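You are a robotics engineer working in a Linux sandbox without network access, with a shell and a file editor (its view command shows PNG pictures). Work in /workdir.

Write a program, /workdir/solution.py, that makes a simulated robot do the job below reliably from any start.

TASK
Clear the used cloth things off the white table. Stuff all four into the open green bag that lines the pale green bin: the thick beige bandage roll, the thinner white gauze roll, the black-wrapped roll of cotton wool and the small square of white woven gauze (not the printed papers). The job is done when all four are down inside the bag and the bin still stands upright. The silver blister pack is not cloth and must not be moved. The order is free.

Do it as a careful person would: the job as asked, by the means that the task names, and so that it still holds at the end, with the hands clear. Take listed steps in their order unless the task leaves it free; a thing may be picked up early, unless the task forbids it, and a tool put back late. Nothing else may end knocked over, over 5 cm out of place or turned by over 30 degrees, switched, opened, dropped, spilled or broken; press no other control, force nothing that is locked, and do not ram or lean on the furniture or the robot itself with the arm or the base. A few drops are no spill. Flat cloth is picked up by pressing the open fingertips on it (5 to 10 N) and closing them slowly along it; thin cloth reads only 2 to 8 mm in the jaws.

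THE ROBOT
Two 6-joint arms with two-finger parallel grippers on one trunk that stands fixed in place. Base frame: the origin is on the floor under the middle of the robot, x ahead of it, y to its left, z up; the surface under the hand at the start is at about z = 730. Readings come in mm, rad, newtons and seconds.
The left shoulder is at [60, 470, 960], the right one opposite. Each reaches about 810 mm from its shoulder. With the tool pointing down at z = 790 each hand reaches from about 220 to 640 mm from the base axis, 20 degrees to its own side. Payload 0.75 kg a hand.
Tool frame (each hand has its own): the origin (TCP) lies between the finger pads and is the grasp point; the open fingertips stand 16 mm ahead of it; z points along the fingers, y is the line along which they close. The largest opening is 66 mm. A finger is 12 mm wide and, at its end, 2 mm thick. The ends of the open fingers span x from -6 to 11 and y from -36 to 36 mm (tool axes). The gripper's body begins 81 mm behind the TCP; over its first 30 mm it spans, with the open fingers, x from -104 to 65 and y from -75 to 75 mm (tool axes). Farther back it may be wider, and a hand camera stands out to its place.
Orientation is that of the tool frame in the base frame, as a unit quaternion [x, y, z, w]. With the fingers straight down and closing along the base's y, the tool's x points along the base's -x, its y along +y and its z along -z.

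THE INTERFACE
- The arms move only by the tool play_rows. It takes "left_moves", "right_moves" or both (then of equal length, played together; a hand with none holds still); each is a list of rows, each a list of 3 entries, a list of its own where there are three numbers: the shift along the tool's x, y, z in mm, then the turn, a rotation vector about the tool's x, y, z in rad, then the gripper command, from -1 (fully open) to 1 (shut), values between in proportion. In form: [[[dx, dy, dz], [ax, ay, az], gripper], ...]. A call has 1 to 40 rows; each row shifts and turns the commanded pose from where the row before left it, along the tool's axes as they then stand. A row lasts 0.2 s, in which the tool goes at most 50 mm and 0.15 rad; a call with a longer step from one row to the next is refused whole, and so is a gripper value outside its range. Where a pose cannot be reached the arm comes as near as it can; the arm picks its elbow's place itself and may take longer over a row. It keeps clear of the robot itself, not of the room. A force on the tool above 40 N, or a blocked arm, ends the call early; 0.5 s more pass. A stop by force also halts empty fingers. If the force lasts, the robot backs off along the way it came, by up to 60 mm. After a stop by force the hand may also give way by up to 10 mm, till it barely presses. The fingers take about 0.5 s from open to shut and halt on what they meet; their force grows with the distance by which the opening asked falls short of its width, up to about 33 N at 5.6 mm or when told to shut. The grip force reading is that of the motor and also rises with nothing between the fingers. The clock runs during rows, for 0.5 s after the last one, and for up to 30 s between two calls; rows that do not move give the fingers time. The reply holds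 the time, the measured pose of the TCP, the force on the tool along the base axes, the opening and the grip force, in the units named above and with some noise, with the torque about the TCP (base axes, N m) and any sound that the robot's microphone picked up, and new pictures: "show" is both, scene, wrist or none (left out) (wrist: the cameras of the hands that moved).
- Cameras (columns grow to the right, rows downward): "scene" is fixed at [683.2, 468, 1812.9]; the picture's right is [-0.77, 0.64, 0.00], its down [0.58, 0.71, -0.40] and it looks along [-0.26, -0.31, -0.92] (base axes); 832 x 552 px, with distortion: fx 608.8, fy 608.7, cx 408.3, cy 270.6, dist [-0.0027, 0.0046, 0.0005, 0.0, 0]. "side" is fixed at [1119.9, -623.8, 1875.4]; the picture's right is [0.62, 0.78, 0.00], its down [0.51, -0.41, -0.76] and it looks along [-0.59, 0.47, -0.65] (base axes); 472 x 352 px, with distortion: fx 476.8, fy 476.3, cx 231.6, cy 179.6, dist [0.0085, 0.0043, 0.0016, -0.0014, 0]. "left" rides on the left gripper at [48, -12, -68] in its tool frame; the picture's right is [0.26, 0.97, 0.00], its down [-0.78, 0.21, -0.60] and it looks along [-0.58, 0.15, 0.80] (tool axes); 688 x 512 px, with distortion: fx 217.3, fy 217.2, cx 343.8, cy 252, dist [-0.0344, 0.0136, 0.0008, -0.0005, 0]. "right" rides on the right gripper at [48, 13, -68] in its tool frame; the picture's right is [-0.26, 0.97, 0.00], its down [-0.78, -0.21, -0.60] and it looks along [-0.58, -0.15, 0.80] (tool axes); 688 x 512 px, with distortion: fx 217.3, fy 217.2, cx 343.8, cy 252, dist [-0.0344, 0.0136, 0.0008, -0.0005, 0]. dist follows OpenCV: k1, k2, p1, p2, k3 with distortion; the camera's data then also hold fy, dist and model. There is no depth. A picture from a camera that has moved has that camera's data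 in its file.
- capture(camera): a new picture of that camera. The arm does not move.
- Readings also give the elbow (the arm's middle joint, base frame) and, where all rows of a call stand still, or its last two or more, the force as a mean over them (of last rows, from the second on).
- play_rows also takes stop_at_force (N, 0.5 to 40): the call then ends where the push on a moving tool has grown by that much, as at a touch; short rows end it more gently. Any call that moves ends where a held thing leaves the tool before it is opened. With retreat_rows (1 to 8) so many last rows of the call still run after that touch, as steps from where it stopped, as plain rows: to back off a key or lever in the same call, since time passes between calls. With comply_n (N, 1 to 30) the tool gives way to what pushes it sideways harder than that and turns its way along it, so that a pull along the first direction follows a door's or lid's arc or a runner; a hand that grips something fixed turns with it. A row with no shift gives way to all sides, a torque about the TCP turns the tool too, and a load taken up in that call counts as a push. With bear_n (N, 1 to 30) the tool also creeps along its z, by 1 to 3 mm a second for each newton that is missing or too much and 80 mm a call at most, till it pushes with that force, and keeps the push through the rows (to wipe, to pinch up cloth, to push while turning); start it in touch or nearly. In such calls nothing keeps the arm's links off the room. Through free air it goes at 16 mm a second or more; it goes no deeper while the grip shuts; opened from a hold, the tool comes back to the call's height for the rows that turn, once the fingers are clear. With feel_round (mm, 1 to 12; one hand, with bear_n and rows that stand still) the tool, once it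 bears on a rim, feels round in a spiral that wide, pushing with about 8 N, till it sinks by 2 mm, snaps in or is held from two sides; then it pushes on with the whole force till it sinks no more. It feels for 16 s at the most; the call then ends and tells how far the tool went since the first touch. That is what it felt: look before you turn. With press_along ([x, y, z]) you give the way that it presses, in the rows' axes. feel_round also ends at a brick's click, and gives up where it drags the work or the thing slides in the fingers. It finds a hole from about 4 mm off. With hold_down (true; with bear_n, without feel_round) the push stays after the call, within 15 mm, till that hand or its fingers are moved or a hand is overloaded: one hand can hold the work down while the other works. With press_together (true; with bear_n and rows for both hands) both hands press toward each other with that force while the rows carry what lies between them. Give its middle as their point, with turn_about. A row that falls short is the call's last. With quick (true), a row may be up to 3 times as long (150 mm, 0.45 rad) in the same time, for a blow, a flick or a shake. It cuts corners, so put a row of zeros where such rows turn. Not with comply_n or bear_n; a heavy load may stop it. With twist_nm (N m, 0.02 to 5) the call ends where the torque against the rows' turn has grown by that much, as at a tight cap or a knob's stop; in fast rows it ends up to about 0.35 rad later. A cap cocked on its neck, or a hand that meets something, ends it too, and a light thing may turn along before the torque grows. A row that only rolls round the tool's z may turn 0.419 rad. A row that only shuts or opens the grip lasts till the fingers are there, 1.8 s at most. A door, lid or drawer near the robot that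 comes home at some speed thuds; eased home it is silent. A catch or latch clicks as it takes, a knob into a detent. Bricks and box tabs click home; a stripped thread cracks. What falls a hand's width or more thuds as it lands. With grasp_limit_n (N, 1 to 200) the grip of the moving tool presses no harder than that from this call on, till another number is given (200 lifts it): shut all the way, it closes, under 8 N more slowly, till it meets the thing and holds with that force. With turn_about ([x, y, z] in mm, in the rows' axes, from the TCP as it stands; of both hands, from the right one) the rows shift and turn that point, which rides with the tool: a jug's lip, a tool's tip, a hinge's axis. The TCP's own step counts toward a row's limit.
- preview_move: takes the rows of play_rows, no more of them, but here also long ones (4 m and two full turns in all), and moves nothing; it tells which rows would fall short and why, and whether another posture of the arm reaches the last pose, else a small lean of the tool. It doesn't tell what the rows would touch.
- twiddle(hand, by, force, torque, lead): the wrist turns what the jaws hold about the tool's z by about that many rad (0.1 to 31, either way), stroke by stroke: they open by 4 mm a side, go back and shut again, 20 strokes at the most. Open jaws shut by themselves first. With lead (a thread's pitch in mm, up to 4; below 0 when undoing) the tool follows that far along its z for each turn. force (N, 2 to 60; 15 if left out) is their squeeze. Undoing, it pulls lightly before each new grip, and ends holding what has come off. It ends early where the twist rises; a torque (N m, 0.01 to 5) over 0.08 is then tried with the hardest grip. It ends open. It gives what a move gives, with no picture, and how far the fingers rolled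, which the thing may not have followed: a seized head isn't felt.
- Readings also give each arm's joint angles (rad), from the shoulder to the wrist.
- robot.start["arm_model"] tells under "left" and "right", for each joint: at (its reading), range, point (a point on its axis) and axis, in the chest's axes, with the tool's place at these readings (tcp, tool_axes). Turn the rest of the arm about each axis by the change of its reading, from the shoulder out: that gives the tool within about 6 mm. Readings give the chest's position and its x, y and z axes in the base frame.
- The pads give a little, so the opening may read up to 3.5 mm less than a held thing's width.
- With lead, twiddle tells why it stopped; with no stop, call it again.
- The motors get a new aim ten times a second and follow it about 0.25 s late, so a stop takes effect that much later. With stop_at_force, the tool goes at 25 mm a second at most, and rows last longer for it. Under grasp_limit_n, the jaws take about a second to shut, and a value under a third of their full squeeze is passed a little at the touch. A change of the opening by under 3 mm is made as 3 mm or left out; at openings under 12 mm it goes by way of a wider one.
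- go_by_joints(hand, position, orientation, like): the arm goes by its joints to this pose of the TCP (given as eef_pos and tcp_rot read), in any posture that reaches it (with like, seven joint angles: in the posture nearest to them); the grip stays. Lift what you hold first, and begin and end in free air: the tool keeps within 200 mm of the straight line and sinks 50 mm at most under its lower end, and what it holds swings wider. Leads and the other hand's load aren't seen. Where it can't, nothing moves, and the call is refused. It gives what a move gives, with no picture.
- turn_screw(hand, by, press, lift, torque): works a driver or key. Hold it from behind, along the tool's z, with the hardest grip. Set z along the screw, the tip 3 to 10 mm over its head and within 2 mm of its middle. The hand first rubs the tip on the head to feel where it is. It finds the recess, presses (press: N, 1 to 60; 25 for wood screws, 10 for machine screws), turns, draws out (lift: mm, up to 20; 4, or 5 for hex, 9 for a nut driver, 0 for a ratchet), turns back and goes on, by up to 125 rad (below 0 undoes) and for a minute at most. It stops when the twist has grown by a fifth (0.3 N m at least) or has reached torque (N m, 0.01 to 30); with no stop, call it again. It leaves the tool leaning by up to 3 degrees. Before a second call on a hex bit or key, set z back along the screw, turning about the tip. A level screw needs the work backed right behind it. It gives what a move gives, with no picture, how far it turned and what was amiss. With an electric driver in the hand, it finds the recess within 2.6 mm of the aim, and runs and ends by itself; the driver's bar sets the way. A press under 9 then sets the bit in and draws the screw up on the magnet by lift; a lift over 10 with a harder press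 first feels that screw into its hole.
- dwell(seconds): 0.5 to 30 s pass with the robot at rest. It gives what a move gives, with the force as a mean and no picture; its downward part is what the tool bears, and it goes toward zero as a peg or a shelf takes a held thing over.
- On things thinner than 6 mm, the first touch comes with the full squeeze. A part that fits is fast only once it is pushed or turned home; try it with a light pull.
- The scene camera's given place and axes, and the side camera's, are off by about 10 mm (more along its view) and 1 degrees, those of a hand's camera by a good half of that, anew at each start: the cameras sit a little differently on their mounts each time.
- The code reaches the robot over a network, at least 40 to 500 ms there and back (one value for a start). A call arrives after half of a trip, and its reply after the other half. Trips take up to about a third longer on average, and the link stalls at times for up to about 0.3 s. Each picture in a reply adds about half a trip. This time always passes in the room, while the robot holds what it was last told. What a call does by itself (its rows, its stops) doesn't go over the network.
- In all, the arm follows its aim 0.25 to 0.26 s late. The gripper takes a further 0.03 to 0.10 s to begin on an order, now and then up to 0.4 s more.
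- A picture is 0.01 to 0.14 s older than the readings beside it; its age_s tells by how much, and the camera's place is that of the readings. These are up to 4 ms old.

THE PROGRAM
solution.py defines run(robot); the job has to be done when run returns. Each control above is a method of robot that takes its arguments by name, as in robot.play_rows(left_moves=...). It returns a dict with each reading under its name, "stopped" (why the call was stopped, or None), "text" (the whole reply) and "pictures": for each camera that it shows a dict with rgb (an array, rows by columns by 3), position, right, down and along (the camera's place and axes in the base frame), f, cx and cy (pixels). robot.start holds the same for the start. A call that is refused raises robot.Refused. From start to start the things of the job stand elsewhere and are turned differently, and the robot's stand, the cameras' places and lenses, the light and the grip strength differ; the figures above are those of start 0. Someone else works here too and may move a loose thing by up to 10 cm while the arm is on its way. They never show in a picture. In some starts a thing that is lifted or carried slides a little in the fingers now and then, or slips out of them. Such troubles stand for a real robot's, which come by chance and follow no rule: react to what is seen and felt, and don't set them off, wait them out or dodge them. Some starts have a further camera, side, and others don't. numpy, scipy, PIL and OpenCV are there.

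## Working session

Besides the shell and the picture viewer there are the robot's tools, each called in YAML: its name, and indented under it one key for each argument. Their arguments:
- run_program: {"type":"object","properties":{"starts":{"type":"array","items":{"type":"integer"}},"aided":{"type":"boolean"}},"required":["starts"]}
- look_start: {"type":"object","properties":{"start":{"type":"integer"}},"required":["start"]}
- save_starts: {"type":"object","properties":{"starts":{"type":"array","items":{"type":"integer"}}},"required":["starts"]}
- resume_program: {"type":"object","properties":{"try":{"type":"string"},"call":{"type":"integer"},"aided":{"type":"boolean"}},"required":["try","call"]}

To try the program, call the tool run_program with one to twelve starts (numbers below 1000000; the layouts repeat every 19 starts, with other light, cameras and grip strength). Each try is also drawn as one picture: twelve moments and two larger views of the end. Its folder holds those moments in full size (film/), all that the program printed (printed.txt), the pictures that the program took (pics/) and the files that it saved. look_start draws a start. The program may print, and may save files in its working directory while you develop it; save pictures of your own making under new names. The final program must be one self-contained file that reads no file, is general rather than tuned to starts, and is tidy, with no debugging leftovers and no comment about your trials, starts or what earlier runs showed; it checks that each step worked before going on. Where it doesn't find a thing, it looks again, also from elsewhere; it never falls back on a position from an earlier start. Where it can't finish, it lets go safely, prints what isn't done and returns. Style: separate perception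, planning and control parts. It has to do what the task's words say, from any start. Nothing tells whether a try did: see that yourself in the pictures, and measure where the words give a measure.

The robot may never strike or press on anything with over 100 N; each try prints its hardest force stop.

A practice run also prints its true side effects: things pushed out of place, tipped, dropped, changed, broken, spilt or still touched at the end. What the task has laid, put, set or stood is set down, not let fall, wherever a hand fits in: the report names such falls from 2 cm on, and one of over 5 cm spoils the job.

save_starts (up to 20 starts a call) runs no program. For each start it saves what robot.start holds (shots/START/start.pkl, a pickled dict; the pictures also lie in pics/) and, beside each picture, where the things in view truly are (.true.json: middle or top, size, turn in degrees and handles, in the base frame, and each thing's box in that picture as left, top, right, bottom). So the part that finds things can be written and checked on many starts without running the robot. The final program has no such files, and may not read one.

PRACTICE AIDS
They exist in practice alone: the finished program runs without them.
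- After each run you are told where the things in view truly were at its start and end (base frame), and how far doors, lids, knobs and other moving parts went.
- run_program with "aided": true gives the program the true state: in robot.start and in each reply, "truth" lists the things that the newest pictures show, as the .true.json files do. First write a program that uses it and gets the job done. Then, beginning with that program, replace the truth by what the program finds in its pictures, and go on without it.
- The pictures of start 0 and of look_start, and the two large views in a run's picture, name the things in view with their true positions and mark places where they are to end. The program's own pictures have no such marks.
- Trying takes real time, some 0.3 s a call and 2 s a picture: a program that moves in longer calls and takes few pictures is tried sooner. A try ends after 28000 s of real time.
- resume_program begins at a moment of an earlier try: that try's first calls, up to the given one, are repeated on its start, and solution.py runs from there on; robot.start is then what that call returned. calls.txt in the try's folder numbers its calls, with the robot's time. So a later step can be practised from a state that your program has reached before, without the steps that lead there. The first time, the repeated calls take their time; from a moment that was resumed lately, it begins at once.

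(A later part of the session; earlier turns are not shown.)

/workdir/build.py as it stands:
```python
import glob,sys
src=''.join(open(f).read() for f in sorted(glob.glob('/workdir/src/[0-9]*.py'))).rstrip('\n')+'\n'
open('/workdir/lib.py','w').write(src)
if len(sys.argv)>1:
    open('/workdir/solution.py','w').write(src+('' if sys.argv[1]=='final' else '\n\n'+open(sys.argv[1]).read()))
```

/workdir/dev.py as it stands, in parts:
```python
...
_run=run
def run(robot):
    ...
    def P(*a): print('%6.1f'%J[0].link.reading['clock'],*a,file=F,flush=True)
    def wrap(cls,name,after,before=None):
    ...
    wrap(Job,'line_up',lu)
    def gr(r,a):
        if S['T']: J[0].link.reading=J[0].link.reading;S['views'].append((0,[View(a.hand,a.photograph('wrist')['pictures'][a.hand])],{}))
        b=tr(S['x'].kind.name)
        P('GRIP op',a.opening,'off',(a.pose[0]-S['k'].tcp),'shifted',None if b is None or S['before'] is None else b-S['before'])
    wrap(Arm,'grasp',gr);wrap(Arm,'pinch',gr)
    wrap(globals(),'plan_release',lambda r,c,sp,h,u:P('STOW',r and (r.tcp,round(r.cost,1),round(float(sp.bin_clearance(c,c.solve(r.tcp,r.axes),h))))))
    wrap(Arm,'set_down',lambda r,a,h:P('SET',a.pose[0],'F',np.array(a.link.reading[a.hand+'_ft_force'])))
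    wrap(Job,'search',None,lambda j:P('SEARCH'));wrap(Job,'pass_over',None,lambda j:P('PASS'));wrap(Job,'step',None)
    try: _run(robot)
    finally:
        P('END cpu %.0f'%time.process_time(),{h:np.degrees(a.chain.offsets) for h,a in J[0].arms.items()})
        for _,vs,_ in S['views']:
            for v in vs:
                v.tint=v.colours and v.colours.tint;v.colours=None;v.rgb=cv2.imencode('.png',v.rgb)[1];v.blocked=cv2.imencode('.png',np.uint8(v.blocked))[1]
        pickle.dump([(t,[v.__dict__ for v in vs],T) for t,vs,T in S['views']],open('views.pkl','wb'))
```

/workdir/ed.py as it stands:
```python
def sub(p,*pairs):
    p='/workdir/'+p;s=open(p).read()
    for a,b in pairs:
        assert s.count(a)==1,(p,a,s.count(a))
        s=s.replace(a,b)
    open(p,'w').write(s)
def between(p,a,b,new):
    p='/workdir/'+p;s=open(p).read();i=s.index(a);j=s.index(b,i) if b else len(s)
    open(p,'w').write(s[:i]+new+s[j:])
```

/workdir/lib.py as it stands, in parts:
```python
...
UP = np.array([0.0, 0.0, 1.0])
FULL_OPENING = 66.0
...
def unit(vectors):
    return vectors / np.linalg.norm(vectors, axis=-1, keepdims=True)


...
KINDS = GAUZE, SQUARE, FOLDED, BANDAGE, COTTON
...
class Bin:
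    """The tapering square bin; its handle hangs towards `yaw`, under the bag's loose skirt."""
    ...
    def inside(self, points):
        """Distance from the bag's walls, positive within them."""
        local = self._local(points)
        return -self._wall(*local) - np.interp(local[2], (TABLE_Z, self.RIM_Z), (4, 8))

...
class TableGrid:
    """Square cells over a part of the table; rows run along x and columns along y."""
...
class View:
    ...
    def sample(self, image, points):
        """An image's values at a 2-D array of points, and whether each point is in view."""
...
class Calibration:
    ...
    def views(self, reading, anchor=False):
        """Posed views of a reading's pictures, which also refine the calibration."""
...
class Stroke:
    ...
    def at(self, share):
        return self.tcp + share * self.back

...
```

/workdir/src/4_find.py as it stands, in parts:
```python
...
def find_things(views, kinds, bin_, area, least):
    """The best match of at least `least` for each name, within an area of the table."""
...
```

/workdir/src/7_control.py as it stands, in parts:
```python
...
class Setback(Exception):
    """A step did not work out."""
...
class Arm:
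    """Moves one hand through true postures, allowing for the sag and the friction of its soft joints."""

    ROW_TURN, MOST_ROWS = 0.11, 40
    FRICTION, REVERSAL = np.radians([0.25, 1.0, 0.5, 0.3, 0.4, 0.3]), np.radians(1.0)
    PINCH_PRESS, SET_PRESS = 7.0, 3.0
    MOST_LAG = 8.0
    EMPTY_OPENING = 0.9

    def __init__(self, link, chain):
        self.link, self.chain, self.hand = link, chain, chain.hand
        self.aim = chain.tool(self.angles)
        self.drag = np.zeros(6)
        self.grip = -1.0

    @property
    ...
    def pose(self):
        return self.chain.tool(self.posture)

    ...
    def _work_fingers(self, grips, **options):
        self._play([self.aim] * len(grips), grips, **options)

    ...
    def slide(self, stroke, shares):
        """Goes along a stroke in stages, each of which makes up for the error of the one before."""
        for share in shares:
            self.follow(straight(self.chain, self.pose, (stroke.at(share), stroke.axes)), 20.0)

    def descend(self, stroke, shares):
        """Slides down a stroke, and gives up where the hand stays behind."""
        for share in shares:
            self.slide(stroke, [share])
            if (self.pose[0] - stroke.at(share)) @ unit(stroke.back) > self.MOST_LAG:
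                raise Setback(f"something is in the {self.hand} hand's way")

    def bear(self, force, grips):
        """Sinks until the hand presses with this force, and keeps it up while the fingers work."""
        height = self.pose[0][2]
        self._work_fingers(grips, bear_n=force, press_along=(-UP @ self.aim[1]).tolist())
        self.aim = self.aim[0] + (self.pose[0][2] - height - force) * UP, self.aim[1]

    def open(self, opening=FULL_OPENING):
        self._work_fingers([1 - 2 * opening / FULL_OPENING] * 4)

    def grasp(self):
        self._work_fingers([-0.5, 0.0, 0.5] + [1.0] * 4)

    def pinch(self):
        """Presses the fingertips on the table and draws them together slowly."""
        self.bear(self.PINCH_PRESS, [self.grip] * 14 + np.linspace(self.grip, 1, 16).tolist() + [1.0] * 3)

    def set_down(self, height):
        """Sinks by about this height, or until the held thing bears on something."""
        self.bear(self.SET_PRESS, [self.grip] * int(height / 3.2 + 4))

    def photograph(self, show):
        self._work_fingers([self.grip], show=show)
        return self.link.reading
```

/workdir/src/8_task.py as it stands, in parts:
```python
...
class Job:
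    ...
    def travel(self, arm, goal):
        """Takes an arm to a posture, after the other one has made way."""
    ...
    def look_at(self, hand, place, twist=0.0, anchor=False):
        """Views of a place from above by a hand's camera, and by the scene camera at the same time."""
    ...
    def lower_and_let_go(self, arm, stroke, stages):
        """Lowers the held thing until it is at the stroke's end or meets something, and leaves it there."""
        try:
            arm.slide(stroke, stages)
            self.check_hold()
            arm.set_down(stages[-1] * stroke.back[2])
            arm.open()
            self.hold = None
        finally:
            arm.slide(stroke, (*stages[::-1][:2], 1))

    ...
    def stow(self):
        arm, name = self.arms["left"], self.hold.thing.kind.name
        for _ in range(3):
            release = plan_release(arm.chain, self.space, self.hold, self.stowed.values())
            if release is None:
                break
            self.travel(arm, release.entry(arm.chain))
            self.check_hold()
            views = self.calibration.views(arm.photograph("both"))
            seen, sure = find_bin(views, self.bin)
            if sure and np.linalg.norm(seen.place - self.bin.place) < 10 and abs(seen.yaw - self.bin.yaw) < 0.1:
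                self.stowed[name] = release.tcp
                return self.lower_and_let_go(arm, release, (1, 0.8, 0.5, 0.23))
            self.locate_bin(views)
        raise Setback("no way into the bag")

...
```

run_program:
  starts: [30,56,48,33,22]
  aided: true

```text
start 30: the program ran to its end; ended at 289 s after 108 calls; force stops 0; side effects: none; picture: runs/009_start30/film.png
truly, at the start (base frame, mm): blister pack middle [440.0, -34.0, 732.0], turned 13.0 degrees; crepe bandage middle [509.0, 130.0, 750.0]; waste bin middle [442.0, 338.0, 861.0], turned -92.0 degrees; gauze bandage middle [370.0, 130.0, 745.0]; cotton wool roll middle [500.0, 21.0, 747.0]; gauze swab middle [370.0, 10.0, 731.0], its own corners [[350.0, -35.0, 731.0], [415.0, -10.0, 732.0], [390.0, 55.0, 731.0], [325.0, 30.0, 731.0]], 100% lying open; hand gel pump bottle pump middle [362.0, -475.0, 928.0], slid to -0.0 (shut 0.0, open 13.0); lid middle [360.0, -570.0, 940.0], turned 100.0 degrees; bin liner middle [442.0, 336.0, 875.0]; lid middle [455.0, -440.0, 859.0], turned 80.0 degrees; bin handle middle [447.0, 179.0, 891.0], turned to -0.0 degrees (shut 0.0, open 220.0); water bottle middle [360.0, -570.0, 836.0], turned 100.0 degrees; hand gel pump bottle middle [360.0, -465.0, 818.0], turned 100.0 degrees; medicine bottle middle [455.0, -440.0, 798.0], turned 80.0 degrees; rubber stamp middle [350.0, -375.0, 769.0], turned 80.0 degrees; tumbler middle [450.0, -550.0, 776.0], turned 0.0 degrees
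truly, at the end (base frame, mm): blister pack middle [440.0, -34.0, 732.0], turned 13.0 degrees; crepe bandage middle [401.0, 390.0, 762.0]; waste bin middle [442.0, 338.0, 861.0], turned -92.0 degrees; gauze bandage middle [473.0, 332.0, 750.0]; cotton wool roll middle [431.0, 369.0, 753.0]; gauze swab middle [436.0, 326.0, 739.0], its own corners [[421.0, 291.0, 744.0], [471.0, 308.0, 740.0], [450.0, 359.0, 735.0], [399.0, 348.0, 735.0]], 66% lying open; hand gel pump bottle pump middle [362.0, -475.0, 928.0], slid to -0.0 (shut 0.0, open 13.0); lid middle [360.0, -570.0, 940.0], turned 100.0 degrees; lid middle [455.0, -440.0, 859.0], turned 80.0 degrees; bin liner middle [441.0, 336.0, 874.0]; water bottle middle [360.0, -570.0, 836.0], turned 100.0 degrees; hand gel pump bottle middle [360.0, -465.0, 818.0], turned 100.0 degrees; medicine bottle middle [455.0, -440.0, 798.0], turned 80.0 degrees; rubber stamp middle [350.0, -375.0, 769.0], turned 80.0 degrees; bin handle middle [447.0, 179.0, 891.0], turned to -0.0 degrees (shut 0.0, open 220.0); tumbler middle [450.0, -550.0, 776.0], turned 0.0 degrees
truly, parts that move: hand gel pump bottle pump slides from 0 (shut) to 13 (open) mm: -0 at the start, -0 to -0 on the way, -0 at the end; bin handle turns from 0 (shut) to 220 (open) degrees: -0 at the start, -0 to -0 on the way, -0 at the end; Monday lid turns from 0 (shut) to 125 (open) degrees: -0 at the start, -0 to -0 on the way, -0 at the end; Tuesday lid turns from 0 (shut) to 125 (open) degrees: -0 at the start, -0 to -0 on the way, -0 at the end; tweezer arm turns from 0 (shut) to 2 (open) degrees: -0 at the start, -0 to -0 on the way, -0 at the end; Wednesday lid turns from 0 (shut) to 125 (open) degrees: -0 at the start, -0 to -0 on the way, -0 at the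 end; Thursday lid turns from 0 (shut) to 125 (open) degrees: -0 at the start, -0 to -0 on the way, -0 at the end
All four things are in the bag.

start 56: the program ran to its end; ended at 343 s after 138 calls; force stops 0; side effects: none; picture: runs/009_start56/film.png
truly, at the start (base frame, mm): blister pack middle [533.0, -98.0, 732.0], turned -95.0 degrees; crepe bandage middle [559.0, 80.0, 750.0]; waste bin middle [444.0, 279.0, 861.0], turned 81.0 degrees; gauze bandage middle [420.0, 80.0, 745.0]; cotton wool roll middle [550.0, -29.0, 747.0]; gauze swab middle [420.0, -40.0, 731.0], its own corners [[400.0, -85.0, 731.0], [465.0, -60.0, 731.0], [440.0, 5.0, 731.0], [375.0, -20.0, 731.0]], 100% lying open; hand gel pump bottle pump middle [412.0, -525.0, 928.0], slid to -0.0 (shut 0.0, open 13.0); lid middle [410.0, -620.0, 940.0], turned 100.0 degrees; bin liner middle [444.0, 281.0, 875.0]; lid middle [505.0, -490.0, 859.0], turned 80.0 degrees; hand gel pump bottle middle [410.0, -515.0, 818.0], turned 100.0 degrees; water bottle middle [410.0, -620.0, 836.0], turned 100.0 degrees; bin handle middle [457.0, 438.0, 891.0], turned to -0.0 degrees (shut 0.0, open 220.0); rubber stamp middle [400.0, -425.0, 769.0], turned 80.0 degrees; medicine bottle middle [505.0, -490.0, 798.0], turned 80.0 degrees
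truly, at the end (base frame, mm): blister pack middle [533.0, -98.0, 732.0], turned -95.0 degrees; crepe bandage middle [406.0, 248.0, 757.0]; waste bin middle [444.0, 279.0, 861.0], turned 81.0 degrees; gauze bandage middle [483.0, 272.0, 749.0]; cotton wool roll middle [421.0, 299.0, 752.0]; gauze swab middle [429.0, 257.0, 738.0], its own corners [[402.0, 243.0, 735.0], [452.0, 228.0, 738.0], [451.0, 278.0, 735.0], [407.0, 280.0, 743.0]], 48% lying open; hand gel pump bottle pump middle [412.0, -525.0, 928.0], slid to -0.0 (shut 0.0, open 13.0); lid middle [410.0, -620.0, 940.0], turned 100.0 degrees; bin handle middle [457.0, 438.0, 891.0], turned to -0.0 degrees (shut 0.0, open 220.0); bin liner middle [443.0, 279.0, 874.0]; lid middle [505.0, -490.0, 859.0], turned 80.0 degrees; hand gel pump bottle middle [410.0, -515.0, 818.0], turned 100.0 degrees; water bottle middle [410.0, -620.0, 836.0], turned 100.0 degrees; rubber stamp middle [400.0, -425.0, 769.0], turned 80.0 degrees; medicine bottle middle [505.0, -490.0, 798.0], turned 80.0 degrees
truly, parts that move: hand gel pump bottle pump slides from 0 (shut) to 13 (open) mm: -0 at the start, -0 to -0 on the way, -0 at the end; bin handle turns from 0 (shut) to 220 (open) degrees: -0 at the start, -0 to -0 on the way, -0 at the end; Monday lid turns from 0 (shut) to 125 (open) degrees: -0 at the start, -0 to -0 on the way, -0 at the end; tweezer arm turns from 0 (shut) to 2 (open) degrees: -0 at the start, -0 to -0 on the way, -0 at the end; Tuesday lid turns from 0 (shut) to 125 (open) degrees: -0 at the start, -0 to -0 on the way, -0 at the end; Wednesday lid turns from 0 (shut) to 125 (open) degrees: -0 at the start, -0 to -0 on the way, -0 at the end; Thursday lid turns from 0 (shut) to 125 (open) degrees: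 -0 at the start, -0 to -0 on the way, -0 at the end; Friday lid turns from 0 (shut) to 125 (open) degrees: -0 at the start, -0 to -0 on the way, -0 at the end
All four things are in the bag.

start 48: the program ran to its end; ended at 300 s after 121 calls; force stops 0; side effects: none; picture: runs/009_start48/film.png
truly, at the start (base frame, mm): blister pack middle [492.0, -164.0, 732.0], turned 138.0 degrees; crepe bandage middle [509.0, 80.0, 750.0]; waste bin middle [430.0, 284.0, 861.0], turned -36.0 degrees; gauze bandage middle [370.0, 80.0, 745.0]; cotton wool roll middle [500.0, -29.0, 747.0]; gauze swab middle [370.0, -40.0, 731.0], its own corners [[350.0, -85.0, 731.0], [415.0, -60.0, 731.0], [390.0, 5.0, 731.0], [325.0, -20.0, 731.0]], 100% lying open; hand gel pump bottle pump middle [362.0, -525.0, 928.0], slid to -0.0 (shut 0.0, open 13.0); lid middle [360.0, -620.0, 940.0], turned 100.0 degrees; lid middle [455.0, -490.0, 859.0], turned 80.0 degrees; bin liner middle [432.0, 283.0, 875.0]; hand gel pump bottle middle [360.0, -515.0, 818.0], turned 100.0 degrees; water bottle middle [360.0, -620.0, 836.0], turned 100.0 degrees; medicine bottle middle [455.0, -490.0, 798.0], turned 80.0 degrees; rubber stamp middle [350.0, -425.0, 769.0], turned 80.0 degrees; bin handle middle [565.0, 199.0, 891.0], turned to -0.0 degrees (shut 0.0, open 220.0); tumbler middle [450.0, -600.0, 776.0], turned 0.0 degrees
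truly, at the end (base frame, mm): blister pack middle [492.0, -164.0, 732.0], turned 138.0 degrees; crepe bandage middle [448.0, 321.0, 758.0]; waste bin middle [430.0, 284.0, 861.0], turned -36.0 degrees; gauze bandage middle [389.0, 305.0, 750.0]; cotton wool roll middle [431.0, 238.0, 753.0]; gauze swab middle [429.0, 291.0, 737.0], its own corners [[447.0, 255.0, 737.0], [466.0, 315.0, 736.0], [403.0, 317.0, 736.0], [397.0, 266.0, 741.0]], 75% lying open; hand gel pump bottle pump middle [362.0, -525.0, 928.0], slid to -0.0 (shut 0.0, open 13.0); lid middle [360.0, -620.0, 940.0], turned 100.0 degrees; lid middle [455.0, -490.0, 859.0], turned 80.0 degrees; bin liner middle [432.0, 281.0, 874.0]; hand gel pump bottle middle [360.0, -515.0, 818.0], turned 100.0 degrees; water bottle middle [360.0, -620.0, 836.0], turned 100.0 degrees; medicine bottle middle [455.0, -490.0, 798.0], turned 80.0 degrees; rubber stamp middle [350.0, -425.0, 769.0], turned 80.0 degrees; tumbler middle [450.0, -600.0, 776.0], turned 0.0 degrees
truly, parts that move: hand gel pump bottle pump slides from 0 (shut) to 13 (open) mm: -0 at the start, -0 to -0 on the way, -0 at the end; bin handle turns from 0 (shut) to 220 (open) degrees: -0 at the start, -0 to -0 on the way, -0 at the end; Monday lid turns from 0 (shut) to 125 (open) degrees: -0 at the start, -0 to -0 on the way, -0 at the end; tweezer arm turns from 0 (shut) to 2 (open) degrees: -0 at the start, -0 to -0 on the way, -0 at the end; Tuesday lid turns from 0 (shut) to 125 (open) degrees: -0 at the start, -0 to -0 on the way, -0 at the end; Wednesday lid turns from 0 (shut) to 125 (open) degrees: -0 at the start, -0 to -0 on the way, -0 at the end; Thursday lid turns from 0 (shut) to 125 (open) degrees: -0 at the start, -0 to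 -0 on the way, -0 at the end
Setback: something is in the left hand's way.
All four things are in the bag.

start 33: the program ran to its end; ended at 311 s after 108 calls; force stops 0; side effects: none; picture: runs/009_start33/film.png
truly, at the start (base frame, mm): blister pack middle [511.0, -129.0, 732.0], turned 142.0 degrees; crepe bandage middle [509.0, 80.0, 750.0]; waste bin middle [431.0, 273.0, 861.0], turned -27.0 degrees; gauze bandage middle [370.0, 80.0, 745.0]; cotton wool roll middle [500.0, -29.0, 747.0]; gauze swab middle [370.0, -40.0, 731.0], its own corners [[350.0, -85.0, 731.0], [415.0, -60.0, 731.0], [390.0, 5.0, 731.0], [325.0, -20.0, 731.0]], 100% lying open; hand gel pump bottle pump middle [362.0, -525.0, 928.0], slid to -0.0 (shut 0.0, open 13.0); lid middle [360.0, -620.0, 940.0], turned 100.0 degrees; bin liner middle [433.0, 272.0, 875.0]; lid middle [455.0, -490.0, 859.0], turned 80.0 degrees; hand gel pump bottle middle [360.0, -515.0, 818.0], turned 100.0 degrees; water bottle middle [360.0, -620.0, 836.0], turned 100.0 degrees; bin handle middle [578.0, 212.0, 891.0], turned to -0.0 degrees (shut 0.0, open 220.0); medicine bottle middle [455.0, -490.0, 798.0], turned 80.0 degrees; rubber stamp middle [350.0, -425.0, 769.0], turned 80.0 degrees; tumbler middle [450.0, -600.0, 776.0], turned 0.0 degrees
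truly, at the end (base frame, mm): blister pack middle [511.0, -129.0, 732.0], turned 142.0 degrees; crepe bandage middle [458.0, 314.0, 759.0]; waste bin middle [431.0, 273.0, 861.0], turned -27.0 degrees; gauze bandage middle [453.0, 265.0, 750.0]; cotton wool roll middle [392.0, 229.0, 749.0]; gauze swab middle [415.0, 261.0, 739.0], its own corners [[379.0, 261.0, 736.0], [433.0, 220.0, 735.0], [443.0, 280.0, 738.0], [396.0, 288.0, 743.0]], 63% lying open; hand gel pump bottle pump middle [362.0, -525.0, 928.0], slid to -0.0 (shut 0.0, open 13.0); lid middle [360.0, -620.0, 940.0], turned 100.0 degrees; lid middle [455.0, -490.0, 859.0], turned 80.0 degrees; hand gel pump bottle middle [360.0, -515.0, 818.0], turned 100.0 degrees; bin liner middle [432.0, 271.0, 874.0]; water bottle middle [360.0, -620.0, 836.0], turned 100.0 degrees; medicine bottle middle [455.0, -490.0, 798.0], turned 80.0 degrees; rubber stamp middle [350.0, -425.0, 769.0], turned 80.0 degrees; tumbler middle [450.0, -600.0, 776.0], turned 0.0 degrees
truly, parts that move: hand gel pump bottle pump slides from 0 (shut) to 13 (open) mm: -0 at the start, -0 to -0 on the way, -0 at the end; bin handle turns from 0 (shut) to 220 (open) degrees: -0 at the start, -0 to -0 on the way, -0 at the end; Monday lid turns from 0 (shut) to 125 (open) degrees: -0 at the start, -0 to -0 on the way, -0 at the end; Tuesday lid turns from 0 (shut) to 125 (open) degrees: -0 at the start, -0 to -0 on the way, -0 at the end; tweezer arm turns from 0 (shut) to 2 (open) degrees: -0 at the start, -0 to -0 on the way, -0 at the end; Wednesday lid turns from 0 (shut) to 125 (open) degrees: -0 at the start, -0 to -0 on the way, -0 at the end; Thursday lid turns from 0 (shut) to 125 (open) degrees: -0 at the start, -0 to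 -0 on the way, -0 at the end
All four things are in the bag.

start 22: the program ran to its end; ended at 334 s after 134 calls; force stops 0; side effects: none; picture: runs/009_start22/film.png
truly, at the start (base frame, mm): blister pack middle [465.0, -138.0, 732.0], turned 2.0 degrees; crepe bandage middle [459.0, 30.0, 750.0]; waste bin middle [414.0, 229.0, 861.0], turned 69.0 degrees; gauze bandage middle [320.0, 30.0, 745.0]; cotton wool roll middle [450.0, -79.0, 747.0]; gauze swab middle [320.0, -90.0, 731.0], its own corners [[300.0, -135.0, 731.0], [365.0, -110.0, 731.0], [340.0, -45.0, 731.0], [275.0, -70.0, 731.0]], 100% lying open; hand gel pump bottle pump middle [312.0, -575.0, 928.0], slid to -0.0 (shut 0.0, open 13.0); lid middle [310.0, -670.0, 940.0], turned 100.0 degrees; lid middle [405.0, -540.0, 859.0], turned 80.0 degrees; bin liner middle [415.0, 231.0, 875.0]; hand gel pump bottle middle [310.0, -565.0, 818.0], turned 100.0 degrees; medicine bottle middle [405.0, -540.0, 798.0], turned 80.0 degrees; water bottle middle [310.0, -670.0, 836.0], turned 100.0 degrees; rubber stamp middle [300.0, -475.0, 769.0], turned 80.0 degrees; bin handle middle [461.0, 381.0, 891.0], turned to -0.0 degrees (shut 0.0, open 220.0); inspection card middle [405.0, -435.0, 730.0], its own corners [[352.0, -478.0, 730.0], [462.0, -472.0, 730.0], [458.0, -392.0, 730.0], [348.0, -398.0, 730.0]], 100% lying open
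truly, at the end (base frame, mm): blister pack middle [465.0, -138.0, 732.0], turned 2.0 degrees; crepe bandage middle [414.0, 289.0, 775.0]; waste bin middle [414.0, 229.0, 861.0], turned 69.0 degrees; gauze bandage middle [375.0, 274.0, 749.0]; cotton wool roll middle [435.0, 203.0, 753.0]; gauze swab middle [411.0, 221.0, 738.0], its own corners [[391.0, 192.0, 740.0], [441.0, 191.0, 735.0], [427.0, 251.0, 736.0], [379.0, 247.0, 738.0]], 64% lying open; hand gel pump bottle pump middle [312.0, -575.0, 928.0], slid to -0.0 (shut 0.0, open 13.0); lid middle [310.0, -670.0, 940.0], turned 100.0 degrees; bin handle middle [461.0, 381.0, 891.0], turned to -0.0 degrees (shut 0.0, open 220.0); lid middle [405.0, -540.0, 859.0], turned 80.0 degrees; bin liner middle [414.0, 232.0, 875.0]; hand gel pump bottle middle [310.0, -565.0, 818.0], turned 100.0 degrees; medicine bottle middle [405.0, -540.0, 798.0], turned 80.0 degrees; water bottle middle [310.0, -670.0, 836.0], turned 100.0 degrees; rubber stamp middle [300.0, -475.0, 769.0], turned 80.0 degrees; inspection card middle [405.0, -435.0, 730.0], its own corners [[352.0, -478.0, 730.0], [462.0, -472.0, 730.0], [458.0, -392.0, 730.0], [348.0, -398.0, 730.0]], 100% lying open
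truly, parts that move: hand gel pump bottle pump slides from 0 (shut) to 13 (open) mm: -0 at the start, -0 to -0 on the way, -0 at the end; bin handle turns from 0 (shut) to 220 (open) degrees: -0 at the start, -0 to -0 on the way, -0 at the end; Monday lid turns from 0 (shut) to 125 (open) degrees: -0 at the start, -0 to -0 on the way, -0 at the end; Tuesday lid turns from 0 (shut) to 125 (open) degrees: -0 at the start, -0 to -0 on the way, -0 at the end; tweezer arm turns from 0 (shut) to 2 (open) degrees: -0 at the start, -0 to -0 on the way, -0 at the end; Wednesday lid turns from 0 (shut) to 125 (open) degrees: -0 at the start, -0 to -0 on the way, -0 at the end; Thursday lid turns from 0 (shut) to 125 (open) degrees: -0 at the start, -0 to -0 on the way, -0 at the end; Friday lid turns from 0 (shut) to 125 (open) degrees: -0 at the start, -0 to -0 on the way, -0 at the end
All four things are in the bag.
```

```bash
cd /workdir; grep -B9 -A2 "!! step" runs/009_start48/trace.txt | cut -c1-150; for s in 30 56 48 33 22; do echo "== $s"; grep -e GRIP -e SET -e PICK -e END -e '##' runs/009_start$s/trace.txt | sed 's/array//g;s/  */ /g;s/^ *[0-9.]* //' | tr '\n' ' ' | sed 's/PICK/\n/g' | cut -c1-220; echo; grep ' bin ' runs/009_start$s/trace.txt | sed 's/.*) \(0\.[0-9]*\) .*/\1/' | tr '\n' ' '; echo; done
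```

```text
  93.6   found gauze r [375.1  77.1] 90 s0.96 e[ 5.1 -2.9]
  93.6   lined [375.1  74.2 754.2] cost 0.7 lean 19 tilt 0 clear 37
  96.1    mv l [372.3  41.2 840.1] err [ 0.2  0.  -8.4] 0.6 F [ 13.6 -20.3  -2.2] op 65.8
  97.5    mv l [372.7  62.  803.1] err [-0.9  4.3  1.8] 0.7 F [ 17.9 -25.8  -5.5] op 65.8
  98.4   views 9 [('left', 185)] [array([-0. , -0.4,  0.6])]
  98.4   found gauze r [374.8  79.7] 90 s0.96 e[ 4.8 -0.3]
 100.6    mv l [375.9  60.1 798.5] err [ 1.8 -2.6 11.3] 1.3 F [-2.6  1.3  2.6] op 65.8
 103.4    mv l [375.7  58.8 798.7] err [ 2.1  1.  -2.6] 0.3 F [-15.4  23.    2.1] op 65.8
 105.0    mv l [368.5  40.1 848. ] err [-3.5 -1.1 -0.5] 0.9 F [-17.8  26.5  -0.5] op 65.8
 105.0   !! step something is in the left hand's way
 106.5 SEARCH
 109.5    mv l [ 354.4   52.5 1096.6] err [-2.3  1.6 -5.6] 0.6 F [ 16.5 -23.   12.6] op 65.8
== 30

 left gauze square cost 0.0 GRIP op 2.6 off [ 5.7 -5.9 -0.2] shifted [ 5. -5. 5.] SET [437.5 323.9 805.5] F [ 4.4 -1.3 7.1] 
 left cotton wool roll cost 0.7 GRIP op 24.0 off [ 1.6 -1. 2.5] shifted [1. 1. 1.] SET [427.6 343.3 821.6] F [ 2.7 -1. 5.4] 
 left gauze roll cost 2.0 GRIP op 21.7 off [-0.3 1.6 -2.5] shifted [4. 1. 0.] SET [449.3 336.3 815.3] F [ 4.9 -1. 6.4] 
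 left bandage roll cost 4.8 GRIP op 36.0 off [ 0.8 -0.5 -0.9] shifted [ 2. -1. 0.] SET [425.9 355.9 829.7] F [ 3.1 -1.7 6.1] END cpu 48 {'left': ([ 1.3, -0.1, 0.1, -4. , -0. , -2.3]), 'right': ([-0. , 0.3, -0. , -0.9, 0.

0.041 0.044 0.044 0.037 0.071 0.044 
== 56

 left gauze square cost 0.6 GRIP op 2.7 off [ 2.3 -3.6 -0.5] shifted [ 5. -5. 9.] SET [438.5 265.6 801.7] F [2.1 0.5 5.9] 
 left gauze roll cost 2.5 GRIP op 21.8 off [-0.6 0.5 -1.6] shifted [ 2. -1. 0.] SET [443.4 265.9 800.3] F [ 2. -1.2 6.1] 
 right cotton wool roll cost 1.0 GRIP op 21.7 off [ 0.1 0.9 -1. ] shifted [0. 3. 1.] SET [413.2 -32.3 753. ] F [-10.5 -17.3 11. ] 
 left cotton wool roll cost 0.6 GRIP op 24.5 off [ 3.2 -0.9 1.7] shifted [1. 0. 1.] SET [432.4 297. 808. ] F [ 2.2 -0.9 6.2] 
 left bandage roll cost 5.4 GRIP op 33.7 off [ 2.2 -1.3 1.4] shifted [ 2. -1. 0.] SET [416.6 267.3 831.3] F [ 1.7 -2. 5.2] END cpu 57 {'left': ([ 0.3, -0.3, 0.4, -1.2, 0.9, 1.8]), 'right': ([ 0.3, 0.6, 0.3, -2.8, -0. , 4

0.027 0.041 0.021 0.031 0.054 0.053 0.032 0.032 0.077 0.030 
== 48

 left gauze square cost 0.2 GRIP op 2.7 off [ 3.5 -5.7 0.1] shifted [ 1. -8. 5.] SET [432.9 284.3 805.9] F [ 2.8 -2.2 6.1] 
 left gauze roll cost 0.6 
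 left gauze roll cost 0.7 GRIP op 23.7 off [ 0.2 1.4 -1.9] shifted [1. 0. 0.] SET [411.1 291.2 814.5] F [ 3.2 -1.9 5.9] 
 left cotton wool roll cost 2.5 GRIP op 26.6 off [ 2.2 -1.9 1.3] shifted [ 0. -3. 1.] SET [433. 265.1 838.6] F [ 2.5 -1.7 7.5] 
 left bandage roll cost 4.1 GRIP op 37.2 off [ 1.7 -1.2 -1. ] shifted [ 2. -1. 0.] SET [440.1 296.7 827.9] F [ 2.3 -2.1 6.3] END cpu 50 {'left': ([-1.9, 0.1, 0.1, 4.7, -3. , -2.3]), 'right': ([ 1.7, -0.1, -0.2, -0.1, 0.3

0.034 0.039 0.030 0.025 0.040 0.034 
== 33

 left gauze square cost 0.2 GRIP op 2.6 off [ 4.9 -2.7 -1.8] shifted [ 6. -4. 6.] SET [428.4 263.9 803.2] F [ 1.2 -1.3 5.9] 
 left gauze roll cost 1.0 GRIP op 23.5 off [ 0.3 1.2 -1.3] shifted [ 3. -2. 0.] SET [450.7 261.6 801. ] F [ 2.7 -1.6 6.4] 
 left cotton wool roll cost 2.4 GRIP op 26.6 off [ 0.7 -2.4 1.6] shifted [1. 0. 1.] SET [426.5 252. 831.2] F [2.3 0.1 6.4] 
 left bandage roll cost 3.6 GRIP op 37.4 off [ 1.7 1.1 -0.1] shifted [1. 0. 0.] SET [439.7 289.7 834.1] F [ 1.3 -2.1 6.6] END cpu 58 {'left': ([-0.9, 0.5, -0.8, 1. , -1.4, -3. ]), 'right': ([-0.3, 0.4, 0.2, 1.9, -2.9, 2.

0.022 0.038 0.036 0.065 0.036 0.038 
== 22

 left gauze square cost 0.3 GRIP op 2.7 off [-0.5 -7. -1.4] shifted [ 0. -9. 5.] SET [407.7 219.1 800.6] F [ 2.6 -0.8 6.5] 
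 left gauze roll cost 1.0 GRIP op 22.2 off [ 0.1 0.9 -1.3] shifted [2. 0. 0.] SET [403.8 237.8 804.6] F [ 1.9 -2.2 6. ] 
 right cotton wool roll cost 0.0 GRIP op 24.6 off [-0.1 -1.2 -1.5] shifted [0. 2. 0.] SET [318.9 -91.7 753.4] F [-5.4 -6.6 6. ] 
 left cotton wool roll cost 1.9 GRIP op 25.4 off [-1.3 -1.4 -3. ] shifted [-1. 0. 0.] SET [416. 216.5 798.3] F [ 2.6 -0.1 5.8] 
 left bandage roll cost 2.8 GRIP op 35.5 off [-0.1 -1.2 1.7] shifted [ 1. -1. 1.] SET [417.6 249.4 825.6] F [ 2.4 -1.1 6.6] END cpu 53 {'left': ([-0.4, 0.1, -0.2, 2.1, 1.2, 2. ]), 'right': ([ 1.2, -0.3, 0.5, -3. , -1.4, 

0.030 0.039 0.019 0.083 0.049 0.028 
```

View /workdir/runs/009_start22/film.png

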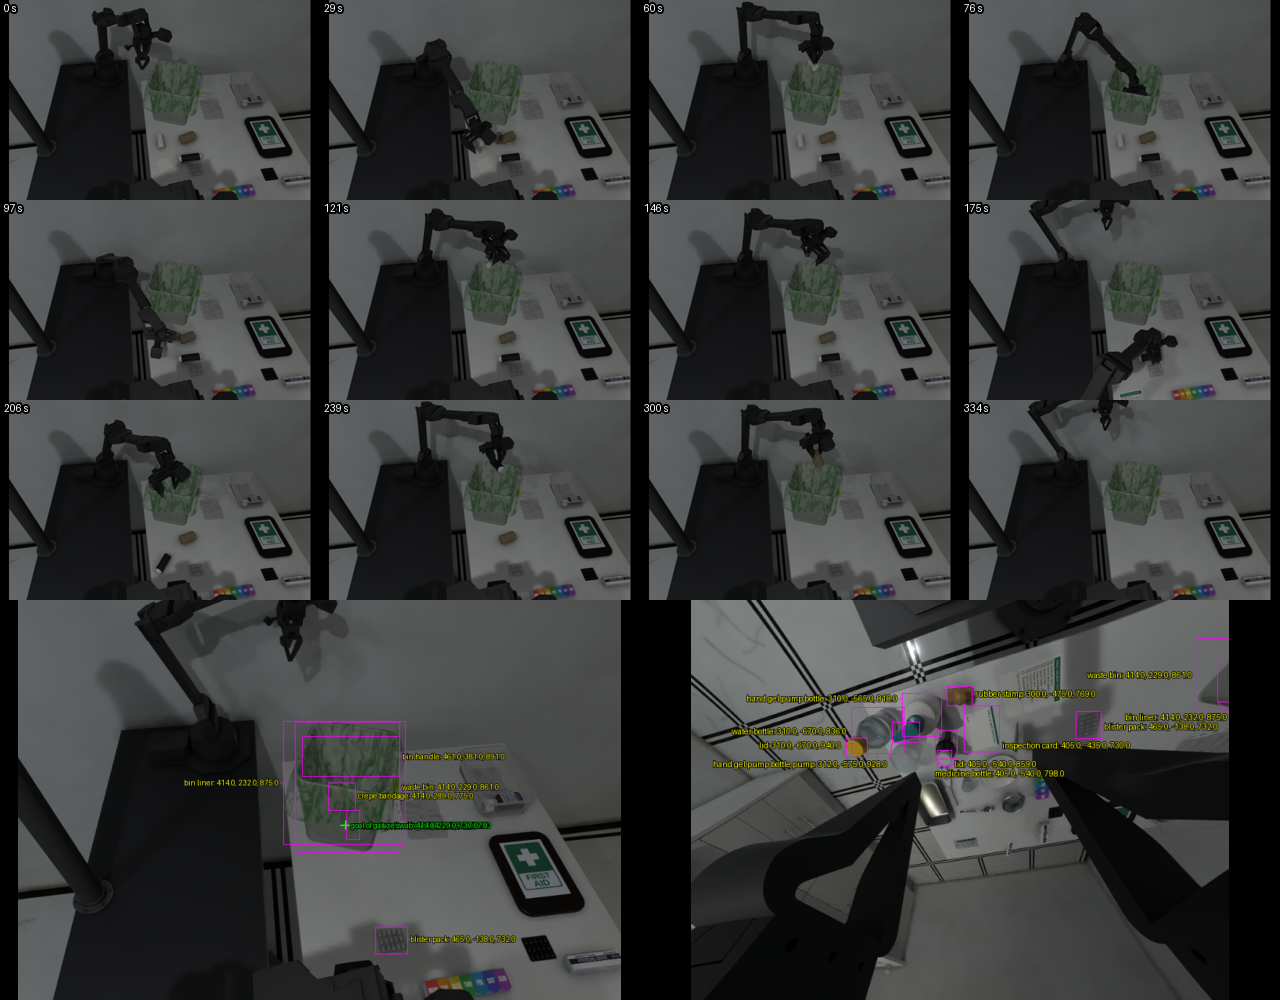

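```bash
cd /workdir && python3 - <<'E'
from ed import *
between('src/7_control.py','    def descend(','    def photograph(','''    def descend(self, stroke, shares):
        """Slides down a stroke, and gives up where the hand stays behind and is pushed up."""
        for share in shares:
            self.slide(stroke, [share])
            lag = (self.pose[0] - stroke.at(share)) @ unit(stroke.back)
            if lag > self.MOST_LAG and self.link.reading[f"{self.hand}_ft_force"][2] > self.MOST_PUSH:
                raise Setback(f"something is in the {self.hand} hand's way")

    def _bear(self, grips):
        """Sinks until the hand presses lightly, and keeps that up while the fingers work; tells how far it sank."""
        height = self.pose[0][2]
        self._work_fingers(grips, bear_n=self.PRESS, press_along=(-UP @ self.aim[1]).tolist())
        sunk = height - self.pose[0][2]
        self.aim = self.aim[0] - sunk * UP, self.aim[1]
        return sunk

    def set_down(self, lowest):
        """Sinks until the held thing bears on something, or the hand is down at this height."""
        while self.pose[0][2] > lowest and self._bear([self.grip] * 8) > 6:
            pass

    def pinch(self):
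        """Presses the fingertips on the table and draws them together slowly."""
        self._bear([self.grip] * 14 + np.linspace(self.grip, 1, 16).tolist() + [1.0] * 3)

    def grasp(self):
        self._work_fingers([-0.5, 0.0, 0.5] + [1.0] * 4)

    def open(self, opening=FULL_OPENING):
        self._work_fingers([1 - 2 * opening / FULL_OPENING] * 4)

''')
sub('src/7_control.py',("    PINCH_PRESS, SET_PRESS = 7.0, 3.0\n    MOST_LAG = 8.0\n","    PRESS = 6.5\n    MOST_LAG, MOST_PUSH = 6.0, 12.0\n"))
open('src/4_find.py','a').write('''

def bag_contents(view, bin_):
    """The area that each of the things' colours covers at the bottom of the bag."""
    floor = TableGrid(bin_.place - 130, bin_.place + 130, 2.0)
    points = floor.points(Bin.FLOOR_Z + 15)
    areas = {}
    for colour in {kind.colour for kind in KINDS}:
        values, seen = view.sample(getattr(view.colours, colour), points)
        areas[colour] = floor.cell**2 * values[seen & (bin_.inside(points) > 0)].sum()
    return areas
''')
sub('src/8_task.py',("arm.set_down(stages[-1] * stroke.back[2])","arm.set_down(stroke.tcp[2])"),
("                return self.lower_and_let_go(arm, release, (1, 0.8, 0.5, 0.23))","                self.lower_and_let_go(arm, release, (1, 0.8, 0.5, 0.23))\n                bag_contents(self.calibration.views(arm.photograph(\"wrist\"))[0], self.bin)\n                return"))
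sub('dev.py',("    wrap(Job,'search'","    wrap(globals(),'bag_contents',lambda r,*a:P('BAG',{k:int(v) for k,v in sorted(r.items())}))\n    wrap(Job,'search'"),
("    try: _run(robot)\n","""    try:
        _run(robot);j=J[0];V=[]
        P('EXTRA');bag_contents(j.look_at('left',j.bin.place)[-1],j.bin)
        for hand, place in (("left", j.WORK_PLACE), ("left", j.bin.place + (-110, 200)),("left", j.bin.place + (200, -130)), ("right", j.WORK_PLACE + (60, 60)),("right", j.WORK_PLACE + (40, -230))):
            V+=j.look_at(hand,place);find_things(V,KINDS,j.bin,j.TABLE,.25)
        j.travel(j.busy,j.PARKED)
"""))
E
python3 build.py dev.py
```

```text
(no output)
```

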